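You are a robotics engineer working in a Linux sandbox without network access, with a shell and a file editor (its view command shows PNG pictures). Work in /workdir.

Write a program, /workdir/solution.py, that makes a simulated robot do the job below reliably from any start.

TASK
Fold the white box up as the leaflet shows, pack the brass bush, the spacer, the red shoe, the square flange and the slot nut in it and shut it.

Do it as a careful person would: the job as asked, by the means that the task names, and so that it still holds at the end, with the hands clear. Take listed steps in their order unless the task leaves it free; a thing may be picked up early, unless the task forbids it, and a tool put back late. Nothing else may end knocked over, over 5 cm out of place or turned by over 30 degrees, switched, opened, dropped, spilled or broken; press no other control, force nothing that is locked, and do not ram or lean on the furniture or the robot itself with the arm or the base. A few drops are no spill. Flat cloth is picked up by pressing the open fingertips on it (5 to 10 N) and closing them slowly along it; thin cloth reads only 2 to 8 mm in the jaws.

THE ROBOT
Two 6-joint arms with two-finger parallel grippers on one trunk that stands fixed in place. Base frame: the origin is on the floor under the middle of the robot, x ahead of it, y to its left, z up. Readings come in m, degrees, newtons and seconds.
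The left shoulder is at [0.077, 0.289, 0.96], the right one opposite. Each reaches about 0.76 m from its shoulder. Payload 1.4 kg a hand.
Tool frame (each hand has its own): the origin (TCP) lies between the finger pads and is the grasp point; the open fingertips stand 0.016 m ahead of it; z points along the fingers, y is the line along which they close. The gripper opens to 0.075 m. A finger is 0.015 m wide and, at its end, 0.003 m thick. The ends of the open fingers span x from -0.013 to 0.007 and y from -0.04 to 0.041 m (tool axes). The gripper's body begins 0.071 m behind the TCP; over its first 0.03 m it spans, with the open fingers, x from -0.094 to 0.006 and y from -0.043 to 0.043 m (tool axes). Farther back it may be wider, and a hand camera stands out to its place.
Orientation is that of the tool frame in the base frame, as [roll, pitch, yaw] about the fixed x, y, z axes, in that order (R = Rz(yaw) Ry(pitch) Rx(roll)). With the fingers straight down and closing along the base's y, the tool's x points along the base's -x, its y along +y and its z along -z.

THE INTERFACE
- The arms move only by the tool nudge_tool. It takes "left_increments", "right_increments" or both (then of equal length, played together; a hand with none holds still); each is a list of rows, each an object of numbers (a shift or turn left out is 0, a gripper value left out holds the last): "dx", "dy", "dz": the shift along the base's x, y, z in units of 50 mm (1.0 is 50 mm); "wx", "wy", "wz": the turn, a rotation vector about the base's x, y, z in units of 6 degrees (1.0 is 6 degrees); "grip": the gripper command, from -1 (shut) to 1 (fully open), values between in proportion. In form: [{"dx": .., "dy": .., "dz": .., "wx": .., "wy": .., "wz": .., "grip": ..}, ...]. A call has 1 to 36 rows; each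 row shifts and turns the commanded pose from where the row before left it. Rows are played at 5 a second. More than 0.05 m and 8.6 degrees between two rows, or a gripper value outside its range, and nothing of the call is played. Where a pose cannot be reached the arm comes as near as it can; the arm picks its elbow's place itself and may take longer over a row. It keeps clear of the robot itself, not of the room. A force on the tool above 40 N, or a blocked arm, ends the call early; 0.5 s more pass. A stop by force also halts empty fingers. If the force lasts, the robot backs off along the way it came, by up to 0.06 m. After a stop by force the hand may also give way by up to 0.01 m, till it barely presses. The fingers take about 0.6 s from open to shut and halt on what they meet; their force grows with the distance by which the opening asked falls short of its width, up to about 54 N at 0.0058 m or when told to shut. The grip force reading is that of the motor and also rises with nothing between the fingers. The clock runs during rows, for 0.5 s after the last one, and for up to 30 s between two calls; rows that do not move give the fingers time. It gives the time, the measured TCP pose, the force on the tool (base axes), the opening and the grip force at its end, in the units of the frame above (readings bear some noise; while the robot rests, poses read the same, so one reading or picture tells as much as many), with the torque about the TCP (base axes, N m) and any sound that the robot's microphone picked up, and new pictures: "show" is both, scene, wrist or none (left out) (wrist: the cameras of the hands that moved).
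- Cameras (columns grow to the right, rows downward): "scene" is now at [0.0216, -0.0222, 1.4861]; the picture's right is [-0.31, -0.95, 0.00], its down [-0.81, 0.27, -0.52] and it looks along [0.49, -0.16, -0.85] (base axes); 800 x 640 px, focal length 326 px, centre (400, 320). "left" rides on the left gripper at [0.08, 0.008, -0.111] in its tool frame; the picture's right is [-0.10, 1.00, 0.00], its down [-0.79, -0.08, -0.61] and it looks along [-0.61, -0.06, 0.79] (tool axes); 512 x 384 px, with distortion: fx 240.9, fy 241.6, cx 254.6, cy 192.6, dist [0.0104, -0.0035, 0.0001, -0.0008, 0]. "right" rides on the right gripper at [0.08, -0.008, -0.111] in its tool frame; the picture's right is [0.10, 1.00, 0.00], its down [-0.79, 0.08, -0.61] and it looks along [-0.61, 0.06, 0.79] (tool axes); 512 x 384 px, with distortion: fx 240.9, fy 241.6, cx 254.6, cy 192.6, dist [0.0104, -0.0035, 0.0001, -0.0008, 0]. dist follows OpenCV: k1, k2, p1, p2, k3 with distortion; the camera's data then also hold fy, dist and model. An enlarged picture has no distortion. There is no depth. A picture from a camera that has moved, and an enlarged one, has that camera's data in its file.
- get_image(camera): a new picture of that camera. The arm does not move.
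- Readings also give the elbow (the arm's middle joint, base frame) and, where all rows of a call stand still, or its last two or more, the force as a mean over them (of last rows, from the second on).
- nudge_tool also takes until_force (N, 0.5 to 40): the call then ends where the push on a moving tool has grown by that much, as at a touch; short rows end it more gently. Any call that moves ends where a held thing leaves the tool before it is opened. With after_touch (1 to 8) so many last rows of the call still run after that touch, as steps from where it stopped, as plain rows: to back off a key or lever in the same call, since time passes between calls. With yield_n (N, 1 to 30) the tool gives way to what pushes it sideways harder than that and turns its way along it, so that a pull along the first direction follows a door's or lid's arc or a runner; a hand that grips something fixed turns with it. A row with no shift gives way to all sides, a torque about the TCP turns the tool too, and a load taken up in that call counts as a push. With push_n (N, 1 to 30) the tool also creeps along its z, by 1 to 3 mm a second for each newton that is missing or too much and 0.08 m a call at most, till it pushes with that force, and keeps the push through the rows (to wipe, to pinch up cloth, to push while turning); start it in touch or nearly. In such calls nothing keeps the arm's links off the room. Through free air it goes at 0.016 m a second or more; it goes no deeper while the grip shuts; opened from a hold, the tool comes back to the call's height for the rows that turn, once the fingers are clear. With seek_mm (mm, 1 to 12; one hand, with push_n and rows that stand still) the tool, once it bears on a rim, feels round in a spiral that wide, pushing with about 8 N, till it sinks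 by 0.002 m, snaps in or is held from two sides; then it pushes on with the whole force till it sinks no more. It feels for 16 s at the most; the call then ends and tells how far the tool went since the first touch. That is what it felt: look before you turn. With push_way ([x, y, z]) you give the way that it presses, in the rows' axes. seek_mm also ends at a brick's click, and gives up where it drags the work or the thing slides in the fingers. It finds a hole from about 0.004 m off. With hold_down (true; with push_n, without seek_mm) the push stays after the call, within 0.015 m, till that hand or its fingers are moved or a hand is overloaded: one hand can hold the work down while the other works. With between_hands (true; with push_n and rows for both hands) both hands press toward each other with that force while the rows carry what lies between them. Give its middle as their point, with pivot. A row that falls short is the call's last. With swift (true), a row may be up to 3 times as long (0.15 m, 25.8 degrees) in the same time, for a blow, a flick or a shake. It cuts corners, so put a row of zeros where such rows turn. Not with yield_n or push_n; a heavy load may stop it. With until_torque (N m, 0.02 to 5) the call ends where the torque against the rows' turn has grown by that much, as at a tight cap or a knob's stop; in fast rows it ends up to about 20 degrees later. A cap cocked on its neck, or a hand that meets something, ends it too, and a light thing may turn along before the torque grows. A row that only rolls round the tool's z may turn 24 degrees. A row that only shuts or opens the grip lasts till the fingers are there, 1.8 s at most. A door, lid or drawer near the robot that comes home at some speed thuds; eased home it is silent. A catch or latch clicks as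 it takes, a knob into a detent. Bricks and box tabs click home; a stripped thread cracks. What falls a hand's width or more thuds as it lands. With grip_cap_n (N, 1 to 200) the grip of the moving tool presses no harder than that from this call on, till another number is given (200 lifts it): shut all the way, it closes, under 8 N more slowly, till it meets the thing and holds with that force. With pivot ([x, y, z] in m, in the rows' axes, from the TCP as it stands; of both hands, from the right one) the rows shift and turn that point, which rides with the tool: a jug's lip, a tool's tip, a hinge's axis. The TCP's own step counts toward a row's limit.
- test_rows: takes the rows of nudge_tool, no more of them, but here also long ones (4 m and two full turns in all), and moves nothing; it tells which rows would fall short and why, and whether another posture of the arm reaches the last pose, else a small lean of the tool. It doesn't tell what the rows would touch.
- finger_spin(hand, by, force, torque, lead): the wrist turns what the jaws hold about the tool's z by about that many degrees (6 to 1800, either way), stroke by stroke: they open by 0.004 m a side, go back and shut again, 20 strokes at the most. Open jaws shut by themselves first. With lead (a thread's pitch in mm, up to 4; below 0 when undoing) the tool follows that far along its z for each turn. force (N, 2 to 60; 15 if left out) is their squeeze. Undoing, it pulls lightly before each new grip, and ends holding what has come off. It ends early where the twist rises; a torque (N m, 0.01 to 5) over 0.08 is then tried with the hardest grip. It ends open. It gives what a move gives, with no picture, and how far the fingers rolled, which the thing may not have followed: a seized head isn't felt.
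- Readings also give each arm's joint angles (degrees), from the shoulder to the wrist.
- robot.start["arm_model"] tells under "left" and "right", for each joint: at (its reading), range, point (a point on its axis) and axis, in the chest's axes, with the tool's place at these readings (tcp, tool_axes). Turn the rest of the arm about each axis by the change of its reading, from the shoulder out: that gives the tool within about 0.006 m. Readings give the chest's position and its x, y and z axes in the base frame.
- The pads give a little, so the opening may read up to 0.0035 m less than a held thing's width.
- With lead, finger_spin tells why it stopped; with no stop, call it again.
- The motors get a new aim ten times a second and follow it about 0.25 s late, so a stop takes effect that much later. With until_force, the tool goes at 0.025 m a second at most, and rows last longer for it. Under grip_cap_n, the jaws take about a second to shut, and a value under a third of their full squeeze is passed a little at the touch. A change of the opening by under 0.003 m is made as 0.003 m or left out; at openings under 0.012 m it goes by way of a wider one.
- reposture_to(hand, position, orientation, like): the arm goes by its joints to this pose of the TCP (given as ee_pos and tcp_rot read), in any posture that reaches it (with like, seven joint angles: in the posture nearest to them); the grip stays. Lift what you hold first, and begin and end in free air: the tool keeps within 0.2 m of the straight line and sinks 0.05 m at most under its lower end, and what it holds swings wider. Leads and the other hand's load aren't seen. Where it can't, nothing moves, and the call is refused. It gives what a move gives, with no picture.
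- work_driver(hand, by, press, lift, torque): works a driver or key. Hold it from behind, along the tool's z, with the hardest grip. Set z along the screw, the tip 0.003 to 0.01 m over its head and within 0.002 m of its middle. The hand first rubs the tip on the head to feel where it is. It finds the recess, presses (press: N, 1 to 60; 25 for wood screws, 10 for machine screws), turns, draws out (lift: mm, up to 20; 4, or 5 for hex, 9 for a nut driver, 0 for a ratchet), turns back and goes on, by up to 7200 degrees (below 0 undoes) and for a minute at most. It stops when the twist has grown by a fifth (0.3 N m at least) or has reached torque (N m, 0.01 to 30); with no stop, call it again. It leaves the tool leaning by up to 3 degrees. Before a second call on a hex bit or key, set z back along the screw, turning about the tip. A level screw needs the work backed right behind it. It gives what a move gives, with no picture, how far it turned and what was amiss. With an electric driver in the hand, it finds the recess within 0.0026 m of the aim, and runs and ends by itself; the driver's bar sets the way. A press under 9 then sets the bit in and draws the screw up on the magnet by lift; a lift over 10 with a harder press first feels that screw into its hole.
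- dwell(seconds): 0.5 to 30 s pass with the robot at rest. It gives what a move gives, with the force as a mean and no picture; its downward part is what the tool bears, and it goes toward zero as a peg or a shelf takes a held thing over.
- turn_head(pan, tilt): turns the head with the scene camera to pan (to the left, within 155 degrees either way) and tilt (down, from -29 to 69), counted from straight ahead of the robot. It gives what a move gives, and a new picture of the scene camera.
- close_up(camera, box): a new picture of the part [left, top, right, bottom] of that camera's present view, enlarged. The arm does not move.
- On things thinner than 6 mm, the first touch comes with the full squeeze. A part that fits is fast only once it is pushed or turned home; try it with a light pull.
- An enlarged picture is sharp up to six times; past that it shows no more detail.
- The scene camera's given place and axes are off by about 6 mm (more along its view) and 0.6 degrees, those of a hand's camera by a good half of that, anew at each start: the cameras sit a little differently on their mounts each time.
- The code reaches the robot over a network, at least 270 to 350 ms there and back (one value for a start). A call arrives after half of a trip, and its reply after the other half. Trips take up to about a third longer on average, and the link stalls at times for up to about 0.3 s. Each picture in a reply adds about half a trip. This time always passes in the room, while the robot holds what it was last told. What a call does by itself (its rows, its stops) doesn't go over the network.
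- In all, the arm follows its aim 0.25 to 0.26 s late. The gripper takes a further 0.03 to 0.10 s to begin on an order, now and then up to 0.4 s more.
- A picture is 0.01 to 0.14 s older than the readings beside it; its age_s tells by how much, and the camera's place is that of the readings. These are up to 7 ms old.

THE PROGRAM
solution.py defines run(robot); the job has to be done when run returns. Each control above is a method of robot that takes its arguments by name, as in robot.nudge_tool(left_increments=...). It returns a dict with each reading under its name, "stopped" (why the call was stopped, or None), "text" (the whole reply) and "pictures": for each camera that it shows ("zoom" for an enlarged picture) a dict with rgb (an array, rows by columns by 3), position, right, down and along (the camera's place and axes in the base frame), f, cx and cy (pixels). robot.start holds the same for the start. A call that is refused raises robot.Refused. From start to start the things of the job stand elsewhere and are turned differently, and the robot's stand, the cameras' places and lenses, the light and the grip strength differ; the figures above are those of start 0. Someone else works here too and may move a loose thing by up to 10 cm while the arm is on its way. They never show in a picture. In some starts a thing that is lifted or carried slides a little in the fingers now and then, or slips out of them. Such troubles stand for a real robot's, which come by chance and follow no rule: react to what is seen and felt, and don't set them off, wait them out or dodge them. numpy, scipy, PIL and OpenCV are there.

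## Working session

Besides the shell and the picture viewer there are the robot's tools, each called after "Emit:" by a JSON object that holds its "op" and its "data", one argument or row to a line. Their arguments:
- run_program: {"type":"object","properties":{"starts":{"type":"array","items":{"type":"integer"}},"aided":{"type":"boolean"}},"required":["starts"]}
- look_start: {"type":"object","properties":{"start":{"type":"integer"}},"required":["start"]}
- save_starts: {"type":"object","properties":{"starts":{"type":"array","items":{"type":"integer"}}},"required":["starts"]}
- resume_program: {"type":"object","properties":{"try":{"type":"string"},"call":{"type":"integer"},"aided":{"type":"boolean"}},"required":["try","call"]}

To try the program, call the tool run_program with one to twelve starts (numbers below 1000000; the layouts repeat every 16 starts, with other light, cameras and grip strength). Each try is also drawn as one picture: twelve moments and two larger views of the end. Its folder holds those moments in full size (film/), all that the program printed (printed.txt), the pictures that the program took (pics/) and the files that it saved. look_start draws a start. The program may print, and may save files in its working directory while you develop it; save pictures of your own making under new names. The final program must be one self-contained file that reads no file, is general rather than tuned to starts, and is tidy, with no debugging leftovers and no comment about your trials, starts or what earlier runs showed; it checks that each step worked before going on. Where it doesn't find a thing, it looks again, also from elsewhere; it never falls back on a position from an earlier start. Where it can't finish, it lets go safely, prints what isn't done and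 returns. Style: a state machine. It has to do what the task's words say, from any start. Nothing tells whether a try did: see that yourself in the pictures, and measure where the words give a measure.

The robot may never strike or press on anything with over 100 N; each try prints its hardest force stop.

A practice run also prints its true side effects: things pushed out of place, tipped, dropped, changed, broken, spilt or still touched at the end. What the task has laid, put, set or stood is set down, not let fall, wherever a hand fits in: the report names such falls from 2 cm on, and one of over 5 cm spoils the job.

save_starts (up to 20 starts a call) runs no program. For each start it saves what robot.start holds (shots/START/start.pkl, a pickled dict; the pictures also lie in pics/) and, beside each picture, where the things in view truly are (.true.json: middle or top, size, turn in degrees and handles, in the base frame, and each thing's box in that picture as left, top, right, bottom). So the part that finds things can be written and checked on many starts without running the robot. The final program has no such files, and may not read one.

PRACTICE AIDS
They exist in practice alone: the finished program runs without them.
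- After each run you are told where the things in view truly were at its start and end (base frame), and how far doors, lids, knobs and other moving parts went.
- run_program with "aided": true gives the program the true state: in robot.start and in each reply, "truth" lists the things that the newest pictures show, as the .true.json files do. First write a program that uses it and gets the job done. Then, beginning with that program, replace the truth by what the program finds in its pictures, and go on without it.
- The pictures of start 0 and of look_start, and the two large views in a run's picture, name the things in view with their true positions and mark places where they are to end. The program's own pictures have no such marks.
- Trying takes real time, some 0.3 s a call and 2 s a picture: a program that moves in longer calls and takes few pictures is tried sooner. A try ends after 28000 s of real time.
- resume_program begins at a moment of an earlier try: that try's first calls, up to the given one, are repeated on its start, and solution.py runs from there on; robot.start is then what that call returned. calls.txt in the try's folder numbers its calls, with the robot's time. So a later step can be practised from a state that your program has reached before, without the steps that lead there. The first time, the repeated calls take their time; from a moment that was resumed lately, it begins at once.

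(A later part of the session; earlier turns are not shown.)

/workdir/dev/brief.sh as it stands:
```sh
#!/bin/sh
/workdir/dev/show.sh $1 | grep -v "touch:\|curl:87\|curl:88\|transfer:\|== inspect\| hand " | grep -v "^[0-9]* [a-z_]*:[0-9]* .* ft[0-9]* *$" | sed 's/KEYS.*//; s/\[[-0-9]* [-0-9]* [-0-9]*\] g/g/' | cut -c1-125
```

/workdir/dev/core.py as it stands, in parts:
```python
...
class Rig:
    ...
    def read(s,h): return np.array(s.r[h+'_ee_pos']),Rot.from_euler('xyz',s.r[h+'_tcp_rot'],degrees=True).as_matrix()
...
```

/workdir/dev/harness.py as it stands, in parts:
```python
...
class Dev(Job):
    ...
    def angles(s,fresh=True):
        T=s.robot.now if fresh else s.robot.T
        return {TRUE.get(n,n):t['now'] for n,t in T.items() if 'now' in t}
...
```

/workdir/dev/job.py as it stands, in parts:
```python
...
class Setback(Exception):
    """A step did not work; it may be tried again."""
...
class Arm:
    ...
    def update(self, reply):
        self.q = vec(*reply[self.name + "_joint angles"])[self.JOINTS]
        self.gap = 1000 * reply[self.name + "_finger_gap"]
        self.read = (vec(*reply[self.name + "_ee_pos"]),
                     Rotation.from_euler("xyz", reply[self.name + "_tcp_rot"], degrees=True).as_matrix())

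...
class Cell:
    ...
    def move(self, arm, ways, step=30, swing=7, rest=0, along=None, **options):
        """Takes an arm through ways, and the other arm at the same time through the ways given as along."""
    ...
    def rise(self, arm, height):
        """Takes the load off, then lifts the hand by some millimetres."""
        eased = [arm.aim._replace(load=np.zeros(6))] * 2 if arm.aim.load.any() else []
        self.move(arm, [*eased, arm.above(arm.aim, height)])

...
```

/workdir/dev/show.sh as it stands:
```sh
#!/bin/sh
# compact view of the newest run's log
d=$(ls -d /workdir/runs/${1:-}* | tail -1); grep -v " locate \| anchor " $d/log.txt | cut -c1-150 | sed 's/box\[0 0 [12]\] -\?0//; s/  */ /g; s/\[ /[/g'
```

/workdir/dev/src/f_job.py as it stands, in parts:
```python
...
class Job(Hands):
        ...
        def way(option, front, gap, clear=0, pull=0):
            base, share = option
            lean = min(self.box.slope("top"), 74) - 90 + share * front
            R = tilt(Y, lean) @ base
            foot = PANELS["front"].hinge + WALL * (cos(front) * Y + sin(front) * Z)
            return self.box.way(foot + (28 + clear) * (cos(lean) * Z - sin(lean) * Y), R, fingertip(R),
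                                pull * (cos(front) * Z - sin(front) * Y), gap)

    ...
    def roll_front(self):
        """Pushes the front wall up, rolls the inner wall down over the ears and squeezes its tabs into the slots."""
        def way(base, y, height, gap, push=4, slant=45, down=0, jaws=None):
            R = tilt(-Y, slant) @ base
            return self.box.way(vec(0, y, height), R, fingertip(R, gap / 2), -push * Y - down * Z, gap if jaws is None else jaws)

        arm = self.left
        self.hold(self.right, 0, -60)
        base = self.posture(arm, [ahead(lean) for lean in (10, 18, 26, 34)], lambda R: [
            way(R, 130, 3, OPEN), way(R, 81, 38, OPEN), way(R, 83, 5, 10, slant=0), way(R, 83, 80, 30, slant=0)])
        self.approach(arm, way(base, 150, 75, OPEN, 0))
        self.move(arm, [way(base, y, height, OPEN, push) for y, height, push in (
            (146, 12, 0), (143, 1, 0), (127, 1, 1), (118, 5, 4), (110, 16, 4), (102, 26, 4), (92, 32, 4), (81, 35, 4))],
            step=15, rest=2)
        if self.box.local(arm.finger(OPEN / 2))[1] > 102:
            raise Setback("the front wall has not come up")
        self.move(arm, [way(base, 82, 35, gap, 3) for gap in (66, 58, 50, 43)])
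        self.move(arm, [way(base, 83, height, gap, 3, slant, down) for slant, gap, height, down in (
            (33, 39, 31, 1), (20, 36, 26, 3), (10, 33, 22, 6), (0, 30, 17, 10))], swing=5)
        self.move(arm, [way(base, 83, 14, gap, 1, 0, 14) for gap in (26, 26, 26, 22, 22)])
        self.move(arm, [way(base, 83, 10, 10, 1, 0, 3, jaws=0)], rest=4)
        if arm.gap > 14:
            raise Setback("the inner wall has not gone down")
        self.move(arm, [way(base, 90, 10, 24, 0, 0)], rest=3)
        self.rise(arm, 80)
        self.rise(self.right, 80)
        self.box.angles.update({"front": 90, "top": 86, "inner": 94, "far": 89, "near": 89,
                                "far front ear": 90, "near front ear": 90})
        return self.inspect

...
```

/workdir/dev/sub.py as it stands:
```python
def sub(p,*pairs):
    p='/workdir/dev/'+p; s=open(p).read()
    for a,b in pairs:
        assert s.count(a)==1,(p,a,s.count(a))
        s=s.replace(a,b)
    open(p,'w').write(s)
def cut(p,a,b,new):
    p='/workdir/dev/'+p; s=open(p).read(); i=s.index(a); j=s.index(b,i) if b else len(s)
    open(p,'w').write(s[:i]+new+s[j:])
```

```bash
cd /workdir; dev/show.sh | grep -v "touch:" | grep "=\|click"
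```

```text
== crease_inner 232 566.9
241 curl:911 l [-3 123 5] [-2 173 32] g56.3/8 F [1 -4 -20] ft21 inner=18 top=18 
242 curl:917 l [3 117 62] [3 189 80] g74.6 F [-1 0 1] ft2 inner=3 top=3 
252 sweep:939 l [2 179 7] [2 105 18] g74.9 F [0 -4 1] ft5 inner=5 top=5 
253 sweep:939 l [2 178 19] [1 103 26] g74.9 F [-1 -4 2] ft4 inner=8 top=8 front=4 
254 sweep:939 l [2 173 31] [1 98 37] g74.9 F [0 -4 0] ft7 inner=11 top=12 front=9 far=91 
255 sweep:939 l [1 165 46] [1 90 50] g74.9 F [1 -6 -4] ft10 inner=16 top=17 front=14 far=90 
256 sweep:939 l [1 157 56] [1 82 58] g74.9 F [2 -6 -5] ft9 inner=18 top=20 front=18 far=89 
257 sweep:939 l [0 74 64] [1 149 65] g74.9 F [1 -6 -5] ft10 top=22 front=24 far=88 
258 sweep:939 l [0 63 67] [1 138 69] g74.9 F [1 -5 -2] ft9 inner=20 top=34 
259 sweep:939 l [2 50 71] [2 125 75] g74.9 F [1 -3 -3] ft9 inner=19 top=35 front=34 fF=81 far=87 near=87 
260 sweep:939 l [2 44 63] [2 118 70] g74.9 F [0 -4 -3] ft9 inner=20 top=46 front=31 fF=80 
261 sweep:939 l [2 34 60] [3 108 68] g74.9 F [0 -3 0] ft10 top=58 
262 sweep:939 l [3 29 60] [3 103 67] g74.9 F [0 -4 -5] ft3 top=64 
263 sweep:939 l [3 23 55] [3 98 60] g74.9 F [0 -4 -3] ft6 front=26 top=81 
264 sweep:939 l [3 17 49] [3 92 52] g74.6 F [-1 -3 -1] ft5 inner=19 front=23 top=95 
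265 sweep:939 l [4 14 45] [4 89 46] g74.9 F [-1 -3 -4] ft5 fF=82 front=20 nF=82 top=106 far=88 APART 19
266 sweep:939 l [4 85 36] [4 11 37] g74.6 F [-1 -3 -4] ft5 inner=17 fF=92 front=15 nF=92 top=121 far=91 near=89 APART 19
268 sweep:941 l [4 85 35] [4 10 36] g74.9 F [0 -3 -6] ft6 fF=95 nF=95 top=123 APART 18
270 sweep:941 l [4 84 35] [4 9 36] g74.9 F [0 -3 -6] ft6 inner=16 APART 17
271 sweep:942 l [4 12 38] [4 87 38] g74.6 F [-2 -1 1] ft6 inner=14 fF=89 front=14 nF=89 top=121 near=88 
272 sweep:942 l [2 20 44] [2 95 46] g74.6 F [-1 0 2] ft7 inner=12 fF=84 nF=81 top=108 
273 sweep:942 l [1 28 54] [1 103 58] g74.6 F [0 0 0] ft7 inner=10 front=17 top=92 
274 sweep:942 l [1 37 55] [0 111 64] g74.6 F [-1 0 3] ft3 top=81 
275 sweep:942 l [2 45 58] [2 119 68] g74.6 F [0 1 -1] ft4 inner=8 front=14 top=71 fF=82 
== inspect 279 636.2
== roll_front 283 647.7
291 roll_front:1256 l [0 96 27] [0 42 78] g74.9 F [-1 -4 3] ft6 front=58 fF=86 nF=84 far=87 near=85 
292 roll_front:1256 l [0 84 32] [0 30 84] g74.9 F [0 -5 1] ft3 front=81 fF=88 nF=88 
293 roll_front:1261 l [0 78 38] [0 48 68] g42.6/1 F [0 -2 1] ft4 top=67 front=89 fF=92 nF=96 
294 roll_front:1262 l [1 77 35] [1 46 53] g35.8/1 F [1 -4 -5] ft6 top=77 inner=9 front=91 fF=93 nF=98 far=88 
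297 roll_front:1262 l [1 77 21] [1 44 28] g33.3/2 F [0 -2 -5] ft10 top=98 inner=32 fF=90 nF=90 far=90 near=90 STOP:row 4 (left hand): the held th
298 roll_front:1262 l [0 77 12] [0 48 13] g29.4/3 F [0 -3 -7] ft10 inner=52 
301 roll_front:1264 l [-3 57 1] [-3 79 1] g21.8/0 F [-1 0 -4] ft6 inner=88 front=89 top=79 STOP:row 4 (left hand): the held thing left the tool; 
303 roll_front:1265 l [-3 69 1] [-3 77 1] g8.3/56 F [0 0 2] ft8 front=90 inner=112 top=68 
305 roll_front:1268 l [-1 62 6] [-1 86 6] g24.3/0 F [0 1 0] ft2 inner=105 top=70 
== inspect 307 695.2
== fold_back_ears 313 708.4
316 clamp:842 l [1 71 10] [1 82 10] g11.2/11 F [0 0 -2] ft6 box[0 4 2] 0 inner=107 
317 clamp:845 l [3 80 3] [3 69 4] g11.2/10 F [0 0 -19] ft17 box[0 4 1] 0 inner=108 
320 fold_ear:992 r [68 -146 21] [18 -146 26] g50.2/0 F [0 2 -4] ft4 fB=49 
321 fold_ear:994 r [126 -58 14] [56 -58 22] g70.1/0 F [0 3 -4] ft4 fB=140 
322 fold_ear:995 r [88 -47 19] [68 -47 21] g20.5/0 F [0 2 -3] ft3 fB=159 far=88 
323 fold_ear:996 r [122 -93 17] [53 -93 24] g69.4/0 F [0 1 -4] ft5 fB=88 
325 fold_ear:998 r [110 -45 41] [41 -45 48] g69.4/0 F [0 2 -4] ft5 fB=87 far=90 
329 fold_ear:992 r [-65 -148 18] [-15 -148 24] g49.6/0 F [0 1 -3] ft2 nB=57 
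330 fold_ear:994 r [-126 -55 10] [-57 -55 18] g69.4/0 F [0 1 -3] ft3 nB=147 near=92 
331 fold_ear:995 r [-88 -48 16] [-67 -48 19] g21.1/0 F [0 2 -3] ft1 nB=160 near=88 
332 fold_ear:996 r [-118 -97 12] [-48 -97 20] g70.1/0 F [1 4 -11] ft3 nB=88 
334 fold_ear:998 r [-109 -47 31] [-39 -47 38] g70.1/0 F [-2 -4 13] ft2 inner=108 nB=87 near=90 
== inspect 337 771.5
```

```bash
cd /workdir; grep -l click runs/*/log.txt; for r in $(grep -l click runs/*/log.txt); do echo $r; grep -B4 -A1 click $r/log.txt | cut -c1-150 | sed 's/  */ /g'; done | head -70; dev/show.sh | grep "^29[4-9]\|^30[0-6]"
```

```text
runs/051_start12/log.txt
runs/054_start12/log.txt
runs/055_start12/log.txt
runs/076_start12/log.txt
runs/093_start0/log.txt
runs/051_start12/log.txt
runs/054_start12/log.txt
runs/055_start12/log.txt
runs/076_start12/log.txt
runs/093_start0/log.txt
294 roll_front:1262 l [1 77 35] [1 46 53] g35.8/1 F [1 -4 -5] ft6 top=77 inner=9 front=91 fF=93 nF=98 far=88 
297 roll_front:1262 l [1 77 21] [1 44 28] g33.3/2 F [0 -2 -5] ft10 top=98 inner=32 fF=90 nF=90 far=90 near=90 STOP:row 4 (left hand): the held th
298 roll_front:1262 l [0 77 12] [0 48 13] g29.4/3 F [0 -3 -7] ft10 inner=52 
301 roll_front:1264 l [-3 57 1] [-3 79 1] g21.8/0 F [-1 0 -4] ft6 inner=88 front=89 top=79 STOP:row 4 (left hand): the held thing left the tool; 
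302 roll_front:1264 l [-3 57 1] [-3 79 1] g21.8/0 F [-1 0 -4] ft5 
303 roll_front:1265 l [-3 69 1] [-3 77 1] g8.3/56 F [0 0 2] ft8 front=90 inner=112 top=68 
304 roll_front:1265 l [-3 69 1] [-3 77 1] g8.3/56 F [0 0 2] ft9 
305 roll_front:1268 l [-1 62 6] [-1 86 6] g24.3/0 F [0 1 0] ft2 inner=105 top=70 grep: runs/051_start12/log.txt/log.txt: Not a directory
grep: runs/054_start12/log.txt/log.txt: Not a directory
grep: runs/055_start12/log.txt/log.txt: Not a directory
grep: runs/076_start12/log.txt/log.txt: Not a directory
grep: runs/093_start0/log.txt/log.txt: Not a directory
```

```bash
cd /workdir; for r in $(grep -l click runs/*/log.txt); do echo $r; grep -B6 -A1 click $r | cut -c1-150 | sed 's/  */ /g'; done | head -70
```

```text
runs/051_start12/log.txt
132 locate [ 422. -112. 740.] -6.2 
134 roll_front:852 l [-1 84 35] [-1 30 87] g75.2 F [ 0 -4 2] box[0 0 2] 0 front=77 fF=88 nF=88 near=84 far=84 
136 roll_front:855 l [-1 80 42] [-1 50 72] g42.0 F [ 0 -4 -1] top=66 front=87 fF=94 nF=94 
138 roll_front:856 l [ 0 48 18] [ 0 76 18] g28.8 F [ 0 -4 -9] inner=46 top=99 front=91 fF=92 nF=92 far=91 near=91 
140 roll_front:858 l [ 2 56 9] [ 2 80 9] g24.4 F [ 0 0 -8] inner=60 front=90 top=98 fF=90 nF=90 
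142 roll_front:859 l [ 1 78 10] [ 0 70 11] g8.4 F [ 0 0 -2] inner=106 top=74 near=88 far=89 
144 roll_front:860 l [ 0 62 14] [ 0 92 14] g29.6 F [ 0 0 -1] inner=97 top=82 heard:click, click 
== fold_back_ears 146 325.6
runs/054_start12/log.txt
133 travel:538 l [ 0 152 75] [ 1 98 128] g75.2 F [ 0 -2 -1] 
134 roll_front:861 l [-1 83 35] [-1 29 87] g75.2 F [ 0 -3 3] box[0 0 2] 0 front=78 fF=88 nF=88 near=84 far=84 
135 roll_front:864 l [-1 79 42] [-1 50 72] g42.0 F [ 0 -4 -1] top=66 front=88 fF=94 nF=94 
136 roll_front:865 l [ 0 77 18] [ 0 48 19] g29.2 F [ 0 -3 -8] inner=46 top=99 front=91 fF=92 nF=92 near=91 far=91 
138 roll_front:867 l [ 2 56 10] [ 1 80 10] g24.0 F [ 0 0 -9] inner=60 front=90 top=98 fF=90 nF=90 STOP:row 3 (left hand): the held thing left the t
139 roll_front:869 l [ 1 70 10] [ 1 79 10] g8.4 F [ 0 0 -4] inner=105 top=76 near=88 far=89 
140 roll_front:870 l [ 0 66 8] [ 0 90 8] g23.6 F [0 0 3] inner=97 top=82 click, click 
141 roll_front:871 l [ 1 72 3] [ 1 82 3] g9.2 F [0 0 0] top=84 
runs/055_start12/log.txt
134 roll_front:870 l [-1 83 34] [-1 29 86] g75.2 F [ 0 -3 3] box[0 0 2] 0 front=78 fF=88 nF=88 near=84 far=84 
135 roll_front:873 l [-1 81 41] [-1 51 71] g42.0 F [ 0 -5 -1] top=67 front=86 fF=92 nF=92 
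136 roll_front:874 l [-1 77 18] [-1 48 19] g29.2 F [ 1 -3 -8] inner=46 top=99 front=91 near=91 far=91 
138 play:521 r [-11 -64 -8] g0.0 F [ 0 -7 -16] inner=58 fF=90 nF=90 STOP:row 3 (left hand): the held thing left the tool; the comman 
139 roll_front:876 l [ 1 80 8] [ 1 56 9] g24.4 F [ 0 0 -6] inner=60 front=90 top=98 
140 roll_front:878 l [ 0 70 9] [ 0 78 9] g8.8 F [ 0 0 -1] inner=105 top=75 near=89 far=89 
141 roll_front:879 l [ 0 65 10] [ 0 89 10] g23.6 F [0 0 0] inner=96 top=83 click, click 
142 roll_front:880 l [ 0 72 4] [ 0 81 4] g9.2 F [0 1 1] top=85 
runs/076_start12/log.txt
286 locate [ 444. -121. 740.] -0.8 far=88
287 roll_front:1145 l [-2 85 31] [-1 31 83] g75.2 F [ 0 -4 3] ft5 box[ 0 -1 2] -0 top=74 front=78 nF=88 fF=88 near=83 far=85 
288 roll_front:1148 l [-2 84 37] [-1 53 66] g42.4 F [ 0 -5 1] ft2 box[ 0 -1 2] -0 top=70 front=83 nF=90 fF=88 near=84 
289 roll_front:1149 l [-1 48 18] [-1 78 18] g30.4 F [ 0 -4 -11] ft10 inner=48 front=91 top=99 fF=92 nF=92 near=91 far=91 
290 roll_front:1151 l [ 2 53 11] [ 2 78 11] g24.8 F [ 0 0 -13] ft11 inner=60 front=90 top=98 fF=90 nF=90 
291 roll_front:1152 l [ 0 78 10] [ 0 70 11] g8.4 F [ 0 0 -4] ft4 inner=109 top=71 
292 roll_front:1153 l [ 0 89 8] [ 0 66 9] g23.6 F [0 0 1] ft5 inner=96 top=83 click, click 
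== inspect 294 743.5
runs/093_start0/log.txt
270 locate [ 428. -123. 740.] -0.2 
271 roll_front:1210 l [-1 84 33] [ 0 30 85] g75.0 F [ 0 -3 3] ft6 box[ 0 -1 4] 0 tilt2 back=2 front=79 fF=88 nF=88 far=84 
272 roll_front:1215 l [-1 81 39] [-1 51 69] g42.2/2 F [ 0 -4 1] ft2 box[ 0 -1 5] 0 tilt3 front=82 back=3 fF=89 far=86 near=84 
273 roll_front:1216 l [ 0 79 18] [ 0 48 19] g30.4/3 F [ 0 -4 -8] ft11 inner=46 top=99 front=91 back=0 fF=92 nF=92 far=90 
276 roll_front:1218 l [ 2 77 9] [ 2 54 10] g23.4/11 F [ -1 0 -10] ft13 inner=63 front=89 top=96 fF=90 nF=90 STOP:row 2 (left hand): the held thin
277 roll_front:1219 l [ 1 69 8] [ 1 77 8] g8.6/54 F [ 0 0 -5] ft6 inner=104 front=90 top=76 
278 roll_front:1220 l [-1 63 4] [-1 86 4] g23.6/0 F [0 1 3] ft1 inner=97 top=82 click, click 
== inspect 280 659.8
```

```bash
cd /workdir/dev; cat > /tmp/ed.py <<'EOF'
exec(open('/workdir/dev/sub.py').read())
import os; os.chdir('/workdir/dev')
cut('src/f_job.py','''        self.move(arm, [way(base, 83, 14, gap, 1, 0, 14)''','''        self.rise(arm, 80)
        self.rise(self.right, 80)
        self.box.angles.update({"front": 90''','''        self.move(arm, [way(base, 83, 19, gap, 1, 0, 8) for gap in (26, 26, 22, 22)])
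        heard = self.clicks
        for squeeze in (24, 16, 34, 200):
            self.move(arm, [way(base, 83, height, 10, 1, 0, down, jaws=0) for height, down in (
                (20, 5), (19, 8), (18, 12), (17, 16), (16, 20), (15, 22))], rest=3, grip_cap_n=squeeze)
            if arm.gap > 16:
                raise Setback("the inner wall has not gone down")
            self.move(arm, [way(base, 84, 15, 10, 0, 0, 3, jaws=0), way(base, 88, 15, 18, 0, 0)], rest=3, grip_cap_n=200)
            if self.clicks > heard:
                break
            self.move(arm, [way(base, 85, 21, 18, 0, 0)])
        else:
            raise Setback("the tabs have not clicked home")
        self.move(arm, [way(base, 90, 25, 24, 0, 0)])
''')
EOF
python3 /tmp/ed.py; cd /workdir; cat > solution.py <<'EOF'
import sys; sys.path.insert(0,'/workdir/dev'); import harness
def run(robot): harness.run(robot,resume=('108_start1',283),state='roll_front',most=1,setbacks=0,fine={'roll_front':3})
EOF
python3 -c "import solution"
```

```text
(no output)
```

Emit:
{"op": "resume_program", "data": {
  "try": "108_start1",
  "call": 283,
  "aided": true
}}

```text
start 1: the program ran to its end; ended at 691 s after 24 calls; force stops 0; side effects: sample box is still touched; sample box front is still touched; sample box inner is still touched; picture: runs/109_start1/film.png
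truly, at the start (base frame, m): white box middle [0.419, -0.306, 0.741], turned 168.0 degrees; brass bush middle [0.586, -0.112, 0.75], turned -172.0 degrees; white box inside top [0.419, -0.308, 0.743], turned 168.0 degrees; spacer middle [0.608, 0.077, 0.748], turned -112.0 degrees; red shoe middle [0.462, 0.112, 0.749], turned -104.0 degrees; square flange middle [0.448, -0.062, 0.748], turned -89.0 degrees; slot nut middle [0.492, 0.02, 0.75], turned 65.0 degrees; white box right side middle [0.31, -0.283, 0.741], turned to 0.0 degrees (shut 90.0, open 0.0); white box right back ear middle [0.288, -0.386, 0.741], turned to 0.0 degrees (shut 90.0, open 0.0); white box back wall middle [0.397, -0.41, 0.741], turned to -0.0 degrees (shut 90.0, open 0.0); white box right front ear middle [0.333, -0.178, 0.741], turned to -0.0 degrees (shut 90.0, open 0.0); white box front wall middle [0.441, -0.202, 0.741], turned to -0.0 degrees (shut 90.0, open 0.0); black collet nut middle [0.339, 0.429, 0.752], turned 0.0 degrees; black collet nut middle [0.339, 0.344, 0.752], turned 0.0 degrees; white box wall top middle [0.447, -0.175, 0.741], turned to -0.0 degrees (shut 90.0, open 0.0); white box left side middle [0.528, -0.329, 0.741], turned to 0.0 degrees (shut 90.0, open 0.0)
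truly, at the end (base frame, m): white box middle [0.414, -0.151, 0.741], turned 177.0 degrees; brass bush middle [0.308, 0.102, 0.75], turned 144.0 degrees; white box inside top [0.414, -0.153, 0.743], turned 177.0 degrees; spacer middle [0.405, 0.103, 0.748], turned -115.0 degrees; red shoe middle [0.462, 0.112, 0.749], turned -104.0 degrees; square flange middle [0.525, 0.101, 0.748], turned -21.0 degrees; slot nut middle [0.361, 0.103, 0.75], turned 179.0 degrees; white box inner wall middle [0.418, -0.084, 0.767], turned to 65.5 degrees (shut 90.0, open 0.0); white box front wall middle [0.419, -0.069, 0.766], turned to 88.8 degrees (shut 90.0, open 0.0); white box wall top middle [0.419, -0.072, 0.79], turned to 94.6 degrees (shut 90.0, open 0.0); white box back wall middle [0.408, -0.257, 0.741], turned to 0.2 degrees (shut 90.0, open 0.0); white box left front ear middle [0.475, -0.076, 0.766], turned to 89.6 degrees (shut 90.0, open 0.0); white box right front ear middle [0.362, -0.069, 0.766], turned to 89.6 degrees (shut 90.0, open 0.0); white box right side middle [0.328, -0.146, 0.766], turned to 90.4 degrees (shut 90.0, open 0.0); white box left side middle [0.5, -0.156, 0.766], turned to 90.4 degrees (shut 90.0, open 0.0); white box right back ear middle [0.305, -0.245, 0.766], turned to -38.9 degrees (shut 90.0, open 0.0)
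truly, parts that move: white box right side turns from 90 (shut) to 0 (open) degrees: 0 at the start, 0 to 90.5 on the way, 90.4 at the end; white box right back ear turns from 90 (shut) to 0 (open) degrees: 0 at the start, -39 to 0 on the way, -38.9 at the end; white box back wall turns from 90 (shut) to 0 (open) degrees: -0 at the start, -0 to 0.5 on the way, 0.2 at the end; white box right front ear turns from 90 (shut) to 0 (open) degrees: -0 at the start, -0 to 97.5 on the way, 89.6 at the end; white box front wall turns from 90 (shut) to 0 (open) degrees: -0 at the start, -0.2 to 90.6 on the way, 88.8 at the end; white box wall top turns from 90 (shut) to 0 (open) degrees: -0 at the start, -0 to 124 on the way, 94.6 at the end; white box left side turns from 90 (shut) to 0 (open) degrees: 0 at the start, 0 to 91.5 on the way, 90.4 at the end; white box lid flap turns from 90 (shut) to 0 (open) degrees: 0.3 at the start, 0.3 to 0.3 on the way, 0.3 at the end
SETBACK roll_front the inner wall has not gone down
```

```bash
cd /workdir; dev/show.sh | tail -n +8
```

```text
294 roll_front:1261 l [-1 79 35] [-1 44 71] g50.6/0 F [0 -1 2] ft2 top=67 front=88 nF=94 fF=90 
295 roll_front:1261 l [-2 78 37] [-2 48 67] g42.6/1 F [-1 1 3] ft2 front=90 nF=97 fF=92 near=85 
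296 roll_front:1262 l [-1 78 36] [-1 46 58] g38.7/0 F [1 -3 -3] ft5 top=69 front=90 far=87 near=86 
297 roll_front:1262 l [-1 77 28] [-1 44 41] g35.8/1 F [0 -2 -2] ft7 top=94 inner=12 nF=93 near=90 far=90 
300 roll_front:1262 l [0 77 19] [0 48 22] g29.1/3 F [0 -3 -7] ft11 inner=45 top=99 fF=90 nF=90 STOP:row 3 (left hand): the held thing left the to
301 roll_front:1262 l [-1 49 13] [-1 78 13] g29.1/3 F [0 -3 -7] ft9 inner=52 
302 roll_front:1264 l [0 77 12] [0 54 13] g23.0/12 F [-1 0 -2] ft6 inner=62 front=89 top=97 
303 roll_front:1264 l [0 77 12] [0 54 13] g23.0/12 F [-1 0 -2] ft7 
304 roll_front:1267 l [2 77 12] [2 55 13] g22.1/20 F [-1 1 -8] ft9 inner=64 top=96 
305 roll_front:1267 l [2 53 14] [2 75 14] g21.8/21 F [0 1 -22] ft24 
306 roll_front:1267 l [2 75 13] [2 53 14] g21.8/21 F [0 1 -22] ft25 inner=65 top=95 
SETBACK the inner wall has not gone down
end {'inner': 65.3, 'front': 88.8, 'top': 94.7, 'back': 0.2, 'far front ear': 89.6, 'near front ear': 89.6, 'near': 90.4, 'far': 90.4, 'near back ear'
```

```bash
cd /workdir/dev; cat > /tmp/ed.py <<'EOF'
exec(open('/workdir/dev/sub.py').read())
import os; os.chdir('/workdir/dev')
cut('src/f_job.py','''        for squeeze in (24, 16, 34, 200):''','''        else:
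            raise Setback("the tabs have not''','''        for height, down, squeeze in ((4, 3, 200), (17, 20, 200), (15, 20, 32), (20, 3, 200)):
            self.move(arm, [way(base, 83, height, 10, 1, 0, 2)])
            self.move(arm, [way(base, 83, height, 10, 1, 0, load, jaws=0) for load in (2, 2, down)], rest=3,
                      grip_cap_n=squeeze)
            if arm.gap > 16:
                raise Setback("the inner wall has not gone down")
            self.move(arm, [way(base, 83, height, 10, 0, 0, 3, jaws=0), way(base, 87, height, 18, 0, 0)], rest=3, grip_cap_n=200)
            if self.clicks > heard:
                break
''')
sub('src/f_job.py',('self.move(arm, [way(base, 83, height, 10, 1, 0, 2)])','self.move(arm, [way(base, 83, height, arm.gap, 1, 0, 2)._replace(gap=None)])'))
EOF
python3 /tmp/ed.py; cd /workdir; python3 -c "import solution"
```

```text
(no output)
```

Emit:
{"op": "resume_program", "data": {
  "try": "108_start1",
  "call": 283,
  "aided": true
}}

```text
start 1: the program ran to its end; ended at 709 s after 36 calls; force stops 0; side effects: none; picture: runs/110_start1/film.png
truly, at the start (base frame, m): white box middle [0.419, -0.306, 0.741], turned 168.0 degrees; brass bush middle [0.586, -0.112, 0.75], turned -172.0 degrees; white box inside top [0.419, -0.308, 0.743], turned 168.0 degrees; spacer middle [0.608, 0.077, 0.748], turned -112.0 degrees; red shoe middle [0.462, 0.112, 0.749], turned -104.0 degrees; square flange middle [0.448, -0.062, 0.748], turned -89.0 degrees; slot nut middle [0.492, 0.02, 0.75], turned 65.0 degrees; white box right side middle [0.31, -0.283, 0.741], turned to 0.0 degrees (shut 90.0, open 0.0); white box right back ear middle [0.288, -0.386, 0.741], turned to 0.0 degrees (shut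 90.0, open 0.0); white box back wall middle [0.397, -0.41, 0.741], turned to -0.0 degrees (shut 90.0, open 0.0); white box right front ear middle [0.333, -0.178, 0.741], turned to -0.0 degrees (shut 90.0, open 0.0); white box front wall middle [0.441, -0.202, 0.741], turned to -0.0 degrees (shut 90.0, open 0.0); black collet nut middle [0.339, 0.429, 0.752], turned 0.0 degrees; black collet nut middle [0.339, 0.344, 0.752], turned 0.0 degrees; white box wall top middle [0.447, -0.175, 0.741], turned to -0.0 degrees (shut 90.0, open 0.0); white box left side middle [0.528, -0.329, 0.741], turned to 0.0 degrees (shut 90.0, open 0.0)
truly, at the end (base frame, m): white box middle [0.414, -0.151, 0.741], turned 177.0 degrees; brass bush middle [0.308, 0.102, 0.75], turned 144.0 degrees; white box inside top [0.414, -0.153, 0.743], turned 177.0 degrees; spacer middle [0.405, 0.103, 0.748], turned -115.0 degrees; red shoe middle [0.462, 0.112, 0.749], turned -104.0 degrees; square flange middle [0.525, 0.101, 0.748], turned -21.0 degrees; slot nut middle [0.361, 0.103, 0.75], turned 179.0 degrees; white box wall top middle [0.418, -0.073, 0.791], turned to 82.1 degrees (shut 90.0, open 0.0); white box inner wall middle [0.418, -0.077, 0.767], turned to 97.0 degrees (shut 90.0, open 0.0); white box front wall middle [0.418, -0.069, 0.766], turned to 89.5 degrees (shut 90.0, open 0.0); white box back wall middle [0.408, -0.257, 0.742], turned to 0.0 degrees (shut 90.0, open 0.0); white box right front ear middle [0.361, -0.07, 0.766], turned to 89.6 degrees (shut 90.0, open 0.0); white box left front ear middle [0.475, -0.076, 0.766], turned to 89.6 degrees (shut 90.0, open 0.0); white box left back ear middle [0.512, -0.256, 0.766], turned to -39.5 degrees (shut 90.0, open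 0.0); white box left side middle [0.5, -0.156, 0.766], turned to 90.4 degrees (shut 90.0, open 0.0); white box right back ear middle [0.305, -0.245, 0.766], turned to -38.9 degrees (shut 90.0, open 0.0)
truly, parts that move: white box right side turns from 90 (shut) to 0 (open) degrees: 0 at the start, 0 to 90.6 on the way, 90.2 at the end; white box right back ear turns from 90 (shut) to 0 (open) degrees: 0 at the start, -39 to 0 on the way, -38.9 at the end; white box back wall turns from 90 (shut) to 0 (open) degrees: -0 at the start, -0 to 2.5 on the way, 0 at the end; white box right front ear turns from 90 (shut) to 0 (open) degrees: -0 at the start, -0 to 97.2 on the way, 89.6 at the end; white box front wall turns from 90 (shut) to 0 (open) degrees: -0 at the start, -0 to 90.6 on the way, 89.5 at the end; white box wall top turns from 90 (shut) to 0 (open) degrees: -0 at the start, -0 to 98.7 on the way, 82.1 at the end; white box left side turns from 90 (shut) to 0 (open) degrees: 0 at the start, 0 to 90.4 on the way, 90.4 at the end; white box lid flap turns from 90 (shut) to 0 (open) degrees: 0.3 at the start, 0.3 to 0.3 on the way, 0.3 at the end
```

```bash
cd /workdir; dev/show.sh | tail -n +14
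```

```text
302 roll_front:1264 l [1 54 13] [0 77 13] g23.0/15 F [-1 0 -4] ft5 inner=61 front=89 top=97 
303 roll_front:1264 l [0 77 12] [1 54 13] g23.0/15 F [-1 0 -4] ft5 
304 roll_front:1267 l [0 77 13] [0 54 14] g23.0/12 F [2 -2 -13] ft13 
305 roll_front:1268 l [0 76 13] [0 59 14] g16.3/55 F [2 -1 -13] ft16 inner=90 top=78 
306 roll_front:1268 l [0 76 13] [0 61 14] g15.0/42 F [2 -1 -13] ft16 inner=96 top=74 
307 roll_front:1272 l [2 59 6] [2 78 6] g18.9/12 F [1 1 -4] ft6 inner=86 front=89 top=80 
308 roll_front:1272 l [2 59 6] [2 78 6] g18.9/11 F [1 1 -4] ft7 
309 roll_front:1267 l [0 58 12] [0 77 12] g18.6/9 F [0 0 -1] ft8 box[0 0 5] 0 tilt2 inner=87 back=2 
310 roll_front:1268 l [0 68 8] [0 76 8] g8.6/50 F [-1 1 1] ft6 front=90 inner=108 top=72 back=0 
311 roll_front:1268 l [2 68 8] [2 76 8] g8.6/50 F [-2 1 -11] ft16 
312 roll_front:1268 l [2 68 8] [2 76 8] g8.6/50 F [-2 1 -11] ft16 
313 roll_front:1272 l [2 70 7] [2 78 7] g8.6/50 F [-1 1 0] ft5 
314 roll_front:1272 l [0 65 14] [0 84 14] g18.6/0 F [0 1 0] ft3 inner=97 top=82 click, click 
315 roll_front:1272 l [0 84 14] [0 65 15] g18.6/0 F [0 1 -1] ft1 
316 roll_front:1277 l [-1 62 21] [-1 87 21] g24.6/0 F [0 1 1] ft2 
== inspect 318 708.0
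end {'top': 82.1, 'inner': 97.0, 'front': 89.5, 'back': 0.0, 'near front ear': 89.6, 'far front ear': 89.6, 'far back ear': -39.5, 'far': 90.4, 'near 
```

```bash
cd /workdir/dev; cat > /tmp/ed.py <<'EOF'
exec(open('/workdir/dev/sub.py').read())
import os; os.chdir('/workdir/dev')
cut('src/f_job.py','''        self.move(arm, [way(base, 83, 19, gap, 1, 0, 8)''','''        else:
            raise Setback("the tabs have not''','''        self.move(arm, [way(base, 83, 17, gap, 1, 0, 7) for gap in (26, 26, 25)])
        heard = self.clicks
        for height in (15, 18, 13, 21):
            self.move(arm, [way(base, 84, height, 24, 0, 0)] * 2 + [way(base, 83, height + 2, 10, 0, -3, jaws=0)], rest=4)
            if arm.gap < 12:
                self.move(arm, [way(base, 83, height, 10, 0, 0, down, jaws=0) for down in (15, 15, 3)]
                          + [way(base, 87, height, 18, 0, 0)], rest=3)
            if self.clicks > heard:
                break
''')
EOF
python3 /tmp/ed.py; cd /workdir; cat > solution.py <<'EOF'
import sys; sys.path.insert(0,'/workdir/dev'); import harness
def run(robot): harness.run(robot,resume=('108_start1',283),state='roll_front',most=30,setbacks=1)
EOF
python3 -c "import solution"
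```

```text
(no output)
```

Emit:
{"op": "resume_program", "data": {
  "try": "108_start1",
  "call": 283,
  "aided": true
}}

```text
start 1: the program ran to its end; ended at 768 s after 47 calls; force stops 0; side effects: sample box is still touched; picture: runs/111_start1/film.png
truly, at the start (base frame, m): white box middle [0.419, -0.306, 0.741], turned 168.0 degrees; brass bush middle [0.586, -0.112, 0.75], turned -172.0 degrees; white box inside top [0.419, -0.308, 0.743], turned 168.0 degrees; spacer middle [0.608, 0.077, 0.748], turned -112.0 degrees; red shoe middle [0.462, 0.112, 0.749], turned -104.0 degrees; square flange middle [0.448, -0.062, 0.748], turned -89.0 degrees; slot nut middle [0.492, 0.02, 0.75], turned 65.0 degrees; white box right side middle [0.31, -0.283, 0.741], turned to 0.0 degrees (shut 90.0, open 0.0); white box right back ear middle [0.288, -0.386, 0.741], turned to 0.0 degrees (shut 90.0, open 0.0); white box back wall middle [0.397, -0.41, 0.741], turned to -0.0 degrees (shut 90.0, open 0.0); white box right front ear middle [0.333, -0.178, 0.741], turned to -0.0 degrees (shut 90.0, open 0.0); white box front wall middle [0.441, -0.202, 0.741], turned to -0.0 degrees (shut 90.0, open 0.0); black collet nut middle [0.339, 0.429, 0.752], turned 0.0 degrees; black collet nut middle [0.339, 0.344, 0.752], turned 0.0 degrees; white box wall top middle [0.447, -0.175, 0.741], turned to -0.0 degrees (shut 90.0, open 0.0); white box left side middle [0.528, -0.329, 0.741], turned to 0.0 degrees (shut 90.0, open 0.0)
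truly, at the end (base frame, m): white box middle [0.414, -0.152, 0.741], turned 176.0 degrees; brass bush middle [0.308, 0.102, 0.75], turned 144.0 degrees; white box inside top [0.413, -0.154, 0.743], turned 176.0 degrees; spacer middle [0.405, 0.103, 0.748], turned -115.0 degrees; red shoe middle [0.462, 0.112, 0.749], turned -104.0 degrees; square flange middle [0.525, 0.101, 0.748], turned -21.0 degrees; slot nut middle [0.361, 0.103, 0.75], turned 179.0 degrees; white box inner wall middle [0.419, -0.078, 0.769], turned to 108.9 degrees (shut 90.0, open 0.0); white box wall top middle [0.419, -0.074, 0.792], turned to 69.6 degrees (shut 90.0, open 0.0); white box front wall middle [0.419, -0.071, 0.766], turned to 89.8 degrees (shut 90.0, open 0.0); white box back wall middle [0.406, -0.258, 0.741], turned to 0.1 degrees (shut 90.0, open 0.0); white box right front ear middle [0.361, -0.07, 0.767], turned to 89.6 degrees (shut 90.0, open 0.0); white box left front ear middle [0.476, -0.078, 0.766], turned to 89.6 degrees (shut 90.0, open 0.0); white box right back ear middle [0.302, -0.244, 0.765], turned to -38.9 degrees (shut 90.0, open 0.0); white box right side middle [0.327, -0.146, 0.766], turned to 88.4 degrees (shut 90.0, open 0.0); white box left side middle [0.5, -0.158, 0.766], turned to 90.2 degrees (shut 90.0, open 0.0)
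truly, parts that move: white box right side turns from 90 (shut) to 0 (open) degrees: 0 at the start, 0 to 90.6 on the way, 88.4 at the end; white box right back ear turns from 90 (shut) to 0 (open) degrees: 0 at the start, -39 to 0 on the way, -38.9 at the end; white box back wall turns from 90 (shut) to 0 (open) degrees: -0 at the start, -0 to 1.8 on the way, 0.1 at the end; white box right front ear turns from 90 (shut) to 0 (open) degrees: -0 at the start, -0 to 93.3 on the way, 89.6 at the end; white box front wall turns from 90 (shut) to 0 (open) degrees: -0 at the start, -0 to 90.6 on the way, 89.8 at the end; white box wall top turns from 90 (shut) to 0 (open) degrees: -0 at the start, -0 to 98.6 on the way, 69.6 at the end; white box left side turns from 90 (shut) to 0 (open) degrees: 0 at the start, 0 to 90.6 on the way, 90.2 at the end; white box lid flap turns from 90 (shut) to 0 (open) degrees: 0.3 at the start, 0.3 to 0.3 on the way, 0.3 at the end
SETBACK roll_front the tabs have not clicked home
SETBACK roll_front the tabs have not clicked home
```

```bash
cd /workdir; dev/brief.sh | cut -c1-120 | grep -v "curl:89\|curl:90\|fold_ear:"
```

```text
== roll_front 283 648.5
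289 roll_front:1256 l [-5 87 30] g74.9 F [0 -6 1] ft4 front=77 nF=87 fF=88 far=86 near=84 
290 roll_front:1261 l [-3 80 35] g42.9/1 F [0 -2 1] ft4 top=68 front=87 nF=93 fF=90 
291 roll_front:1262 l [0 49 16] g28.5/4 F [0 -3 -7] ft11 inner=51 front=91 top=99 fF=92 nF=92 far=91 near=91 
294 roll_front:1264 l [1 53 14] g25.0/3 F [0 0 -5] ft6 inner=57 fF=90 nF=90 STOP:row 2 (left hand): the held thing left 
295 roll_front:1267 l [1 69 18] g8.6/56 F [0 1 -2] ft3 inner=112 top=68 
296 roll_front:1269 l [-1 67 13] g18.2/0 F [0 0 0] ft3 front=90 inner=105 top=70 
297 roll_front:1267 l [0 69 21] g8.6/56 F [1 1 -3] ft7 box[0 0 3] 0 tilt1 inner=111 front=90 back=1 
298 roll_front:1269 l [1 64 17] g18.2/0 F [1 0 -4] ft3 inner=106 front=90 back=0 
299 roll_front:1267 l [1 69 16] g8.6/56 F [1 1 -4] ft3 box[1 0 2] -1 inner=110 front=90 
300 roll_front:1269 l [0 66 13] g18.2/0 F [0 0 -2] ft2 front=90 inner=105 near=90 
301 roll_front:1267 l [1 69 24] g8.6/56 F [1 1 -4] ft7 box[1 0 3] -1 tilt1 inner=110 front=90 back=1 
302 roll_front:1269 l [2 66 22] g18.2/0 F [0 0 -3] ft5 top=74 inner=97 front=89 back=0 
SETBACK the tabs have not clicked home
== recover 302 698.6
305 let_go:1087 r [-6 -60 2] g14.1/0 F [0 0 -1] ft1 box[-1 0 2] -1 inner=57 top=61 front=52 nF=86 fF=88 near=88 
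== roll_front 312 718.8
318 roll_front:1256 l [-1 77 35] g74.9 F [0 0 3] ft6 top=60 front=90 nF=90 fF=90 
320 roll_front:1262 l [-2 77 9] g30.4/1 F [0 -2 -6] ft4 inner=72 front=88 top=82 
321 roll_front:1264 l [-3 52 7] g25.6/0 F [0 0 -1] ft5 inner=76 top=85 
322 roll_front:1267 l [-2 67 15] g8.3/55 F [1 1 -4] ft7 box[0 -1 4] -0 tilt2 inner=110 front=90 top=70 back=2 
323 roll_front:1269 l [0 64 13] g18.2/0 F [0 1 0] ft3 inner=108 back=0 
324 roll_front:1267 l [2 68 21] g8.3/56 F [0 1 -1] ft6 box[0 -1 3] -0 tilt1 inner=110 back=1 
325 roll_front:1269 l [2 66 17] g18.2/0 F [0 0 -1] ft3 inner=105 front=90 back=0 
326 roll_front:1267 l [4 67 17] g8.3/56 F [0 1 -3] ft6 box[0 -1 3] -0 tilt1 inner=110 front=90 top=71 back=1 
327 roll_front:1269 l [2 66 12] g18.2/0 F [0 0 -1] ft2 inner=109 top=70 back=0 
328 roll_front:1267 l [3 67 23] g8.6/56 F [0 1 -3] ft6 box[1 -1 3] -0 tilt1 inner=110 back=1 
329 roll_front:1269 l [2 65 21] g18.2/0 F [0 0 -1] ft4 inner=109 back=0 
SETBACK the tabs have not clicked home
end {'inner': 108.9, 'top': 69.6, 'front': 89.8, 'back': 0.1, 'near front ear': 89.6, 'far front ear': 89.6, 'near back 
```

```bash
cd /workdir; ls; ls dev dev/src; wc -l dev/src/*; cat solution.py
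```

```text
dev
pics
runs
shots
solution.py
start0
tmp
dev:
__pycache__
brief.sh
build.py
core.py
e_job_072.bak
e_job_094.bak
e_job_103.bak
exp.py
f_job_094.bak
f_job_103.bak
f_job_106.bak
fake.py
fricplot.py
harness.py
job.py
kin.py
layout.py
rows.py
sheet.py
show.sh
src
sub.py
th7.pkl
vis.py

dev/src:
a_base.py
b_box.py
c_vision.py
d_cell.py
d_eyes.py
e_job.py
f_job.py
  275 dev/src/a_base.py
  177 dev/src/b_box.py
  121 dev/src/c_vision.py
  172 dev/src/d_cell.py
   21 dev/src/d_eyes.py
  332 dev/src/e_job.py
  291 dev/src/f_job.py
 1389 total
import sys; sys.path.insert(0,'/workdir/dev'); import harness
def run(robot): harness.run(robot,resume=('108_start1',283),state='roll_front',most=30,setbacks=1)
```

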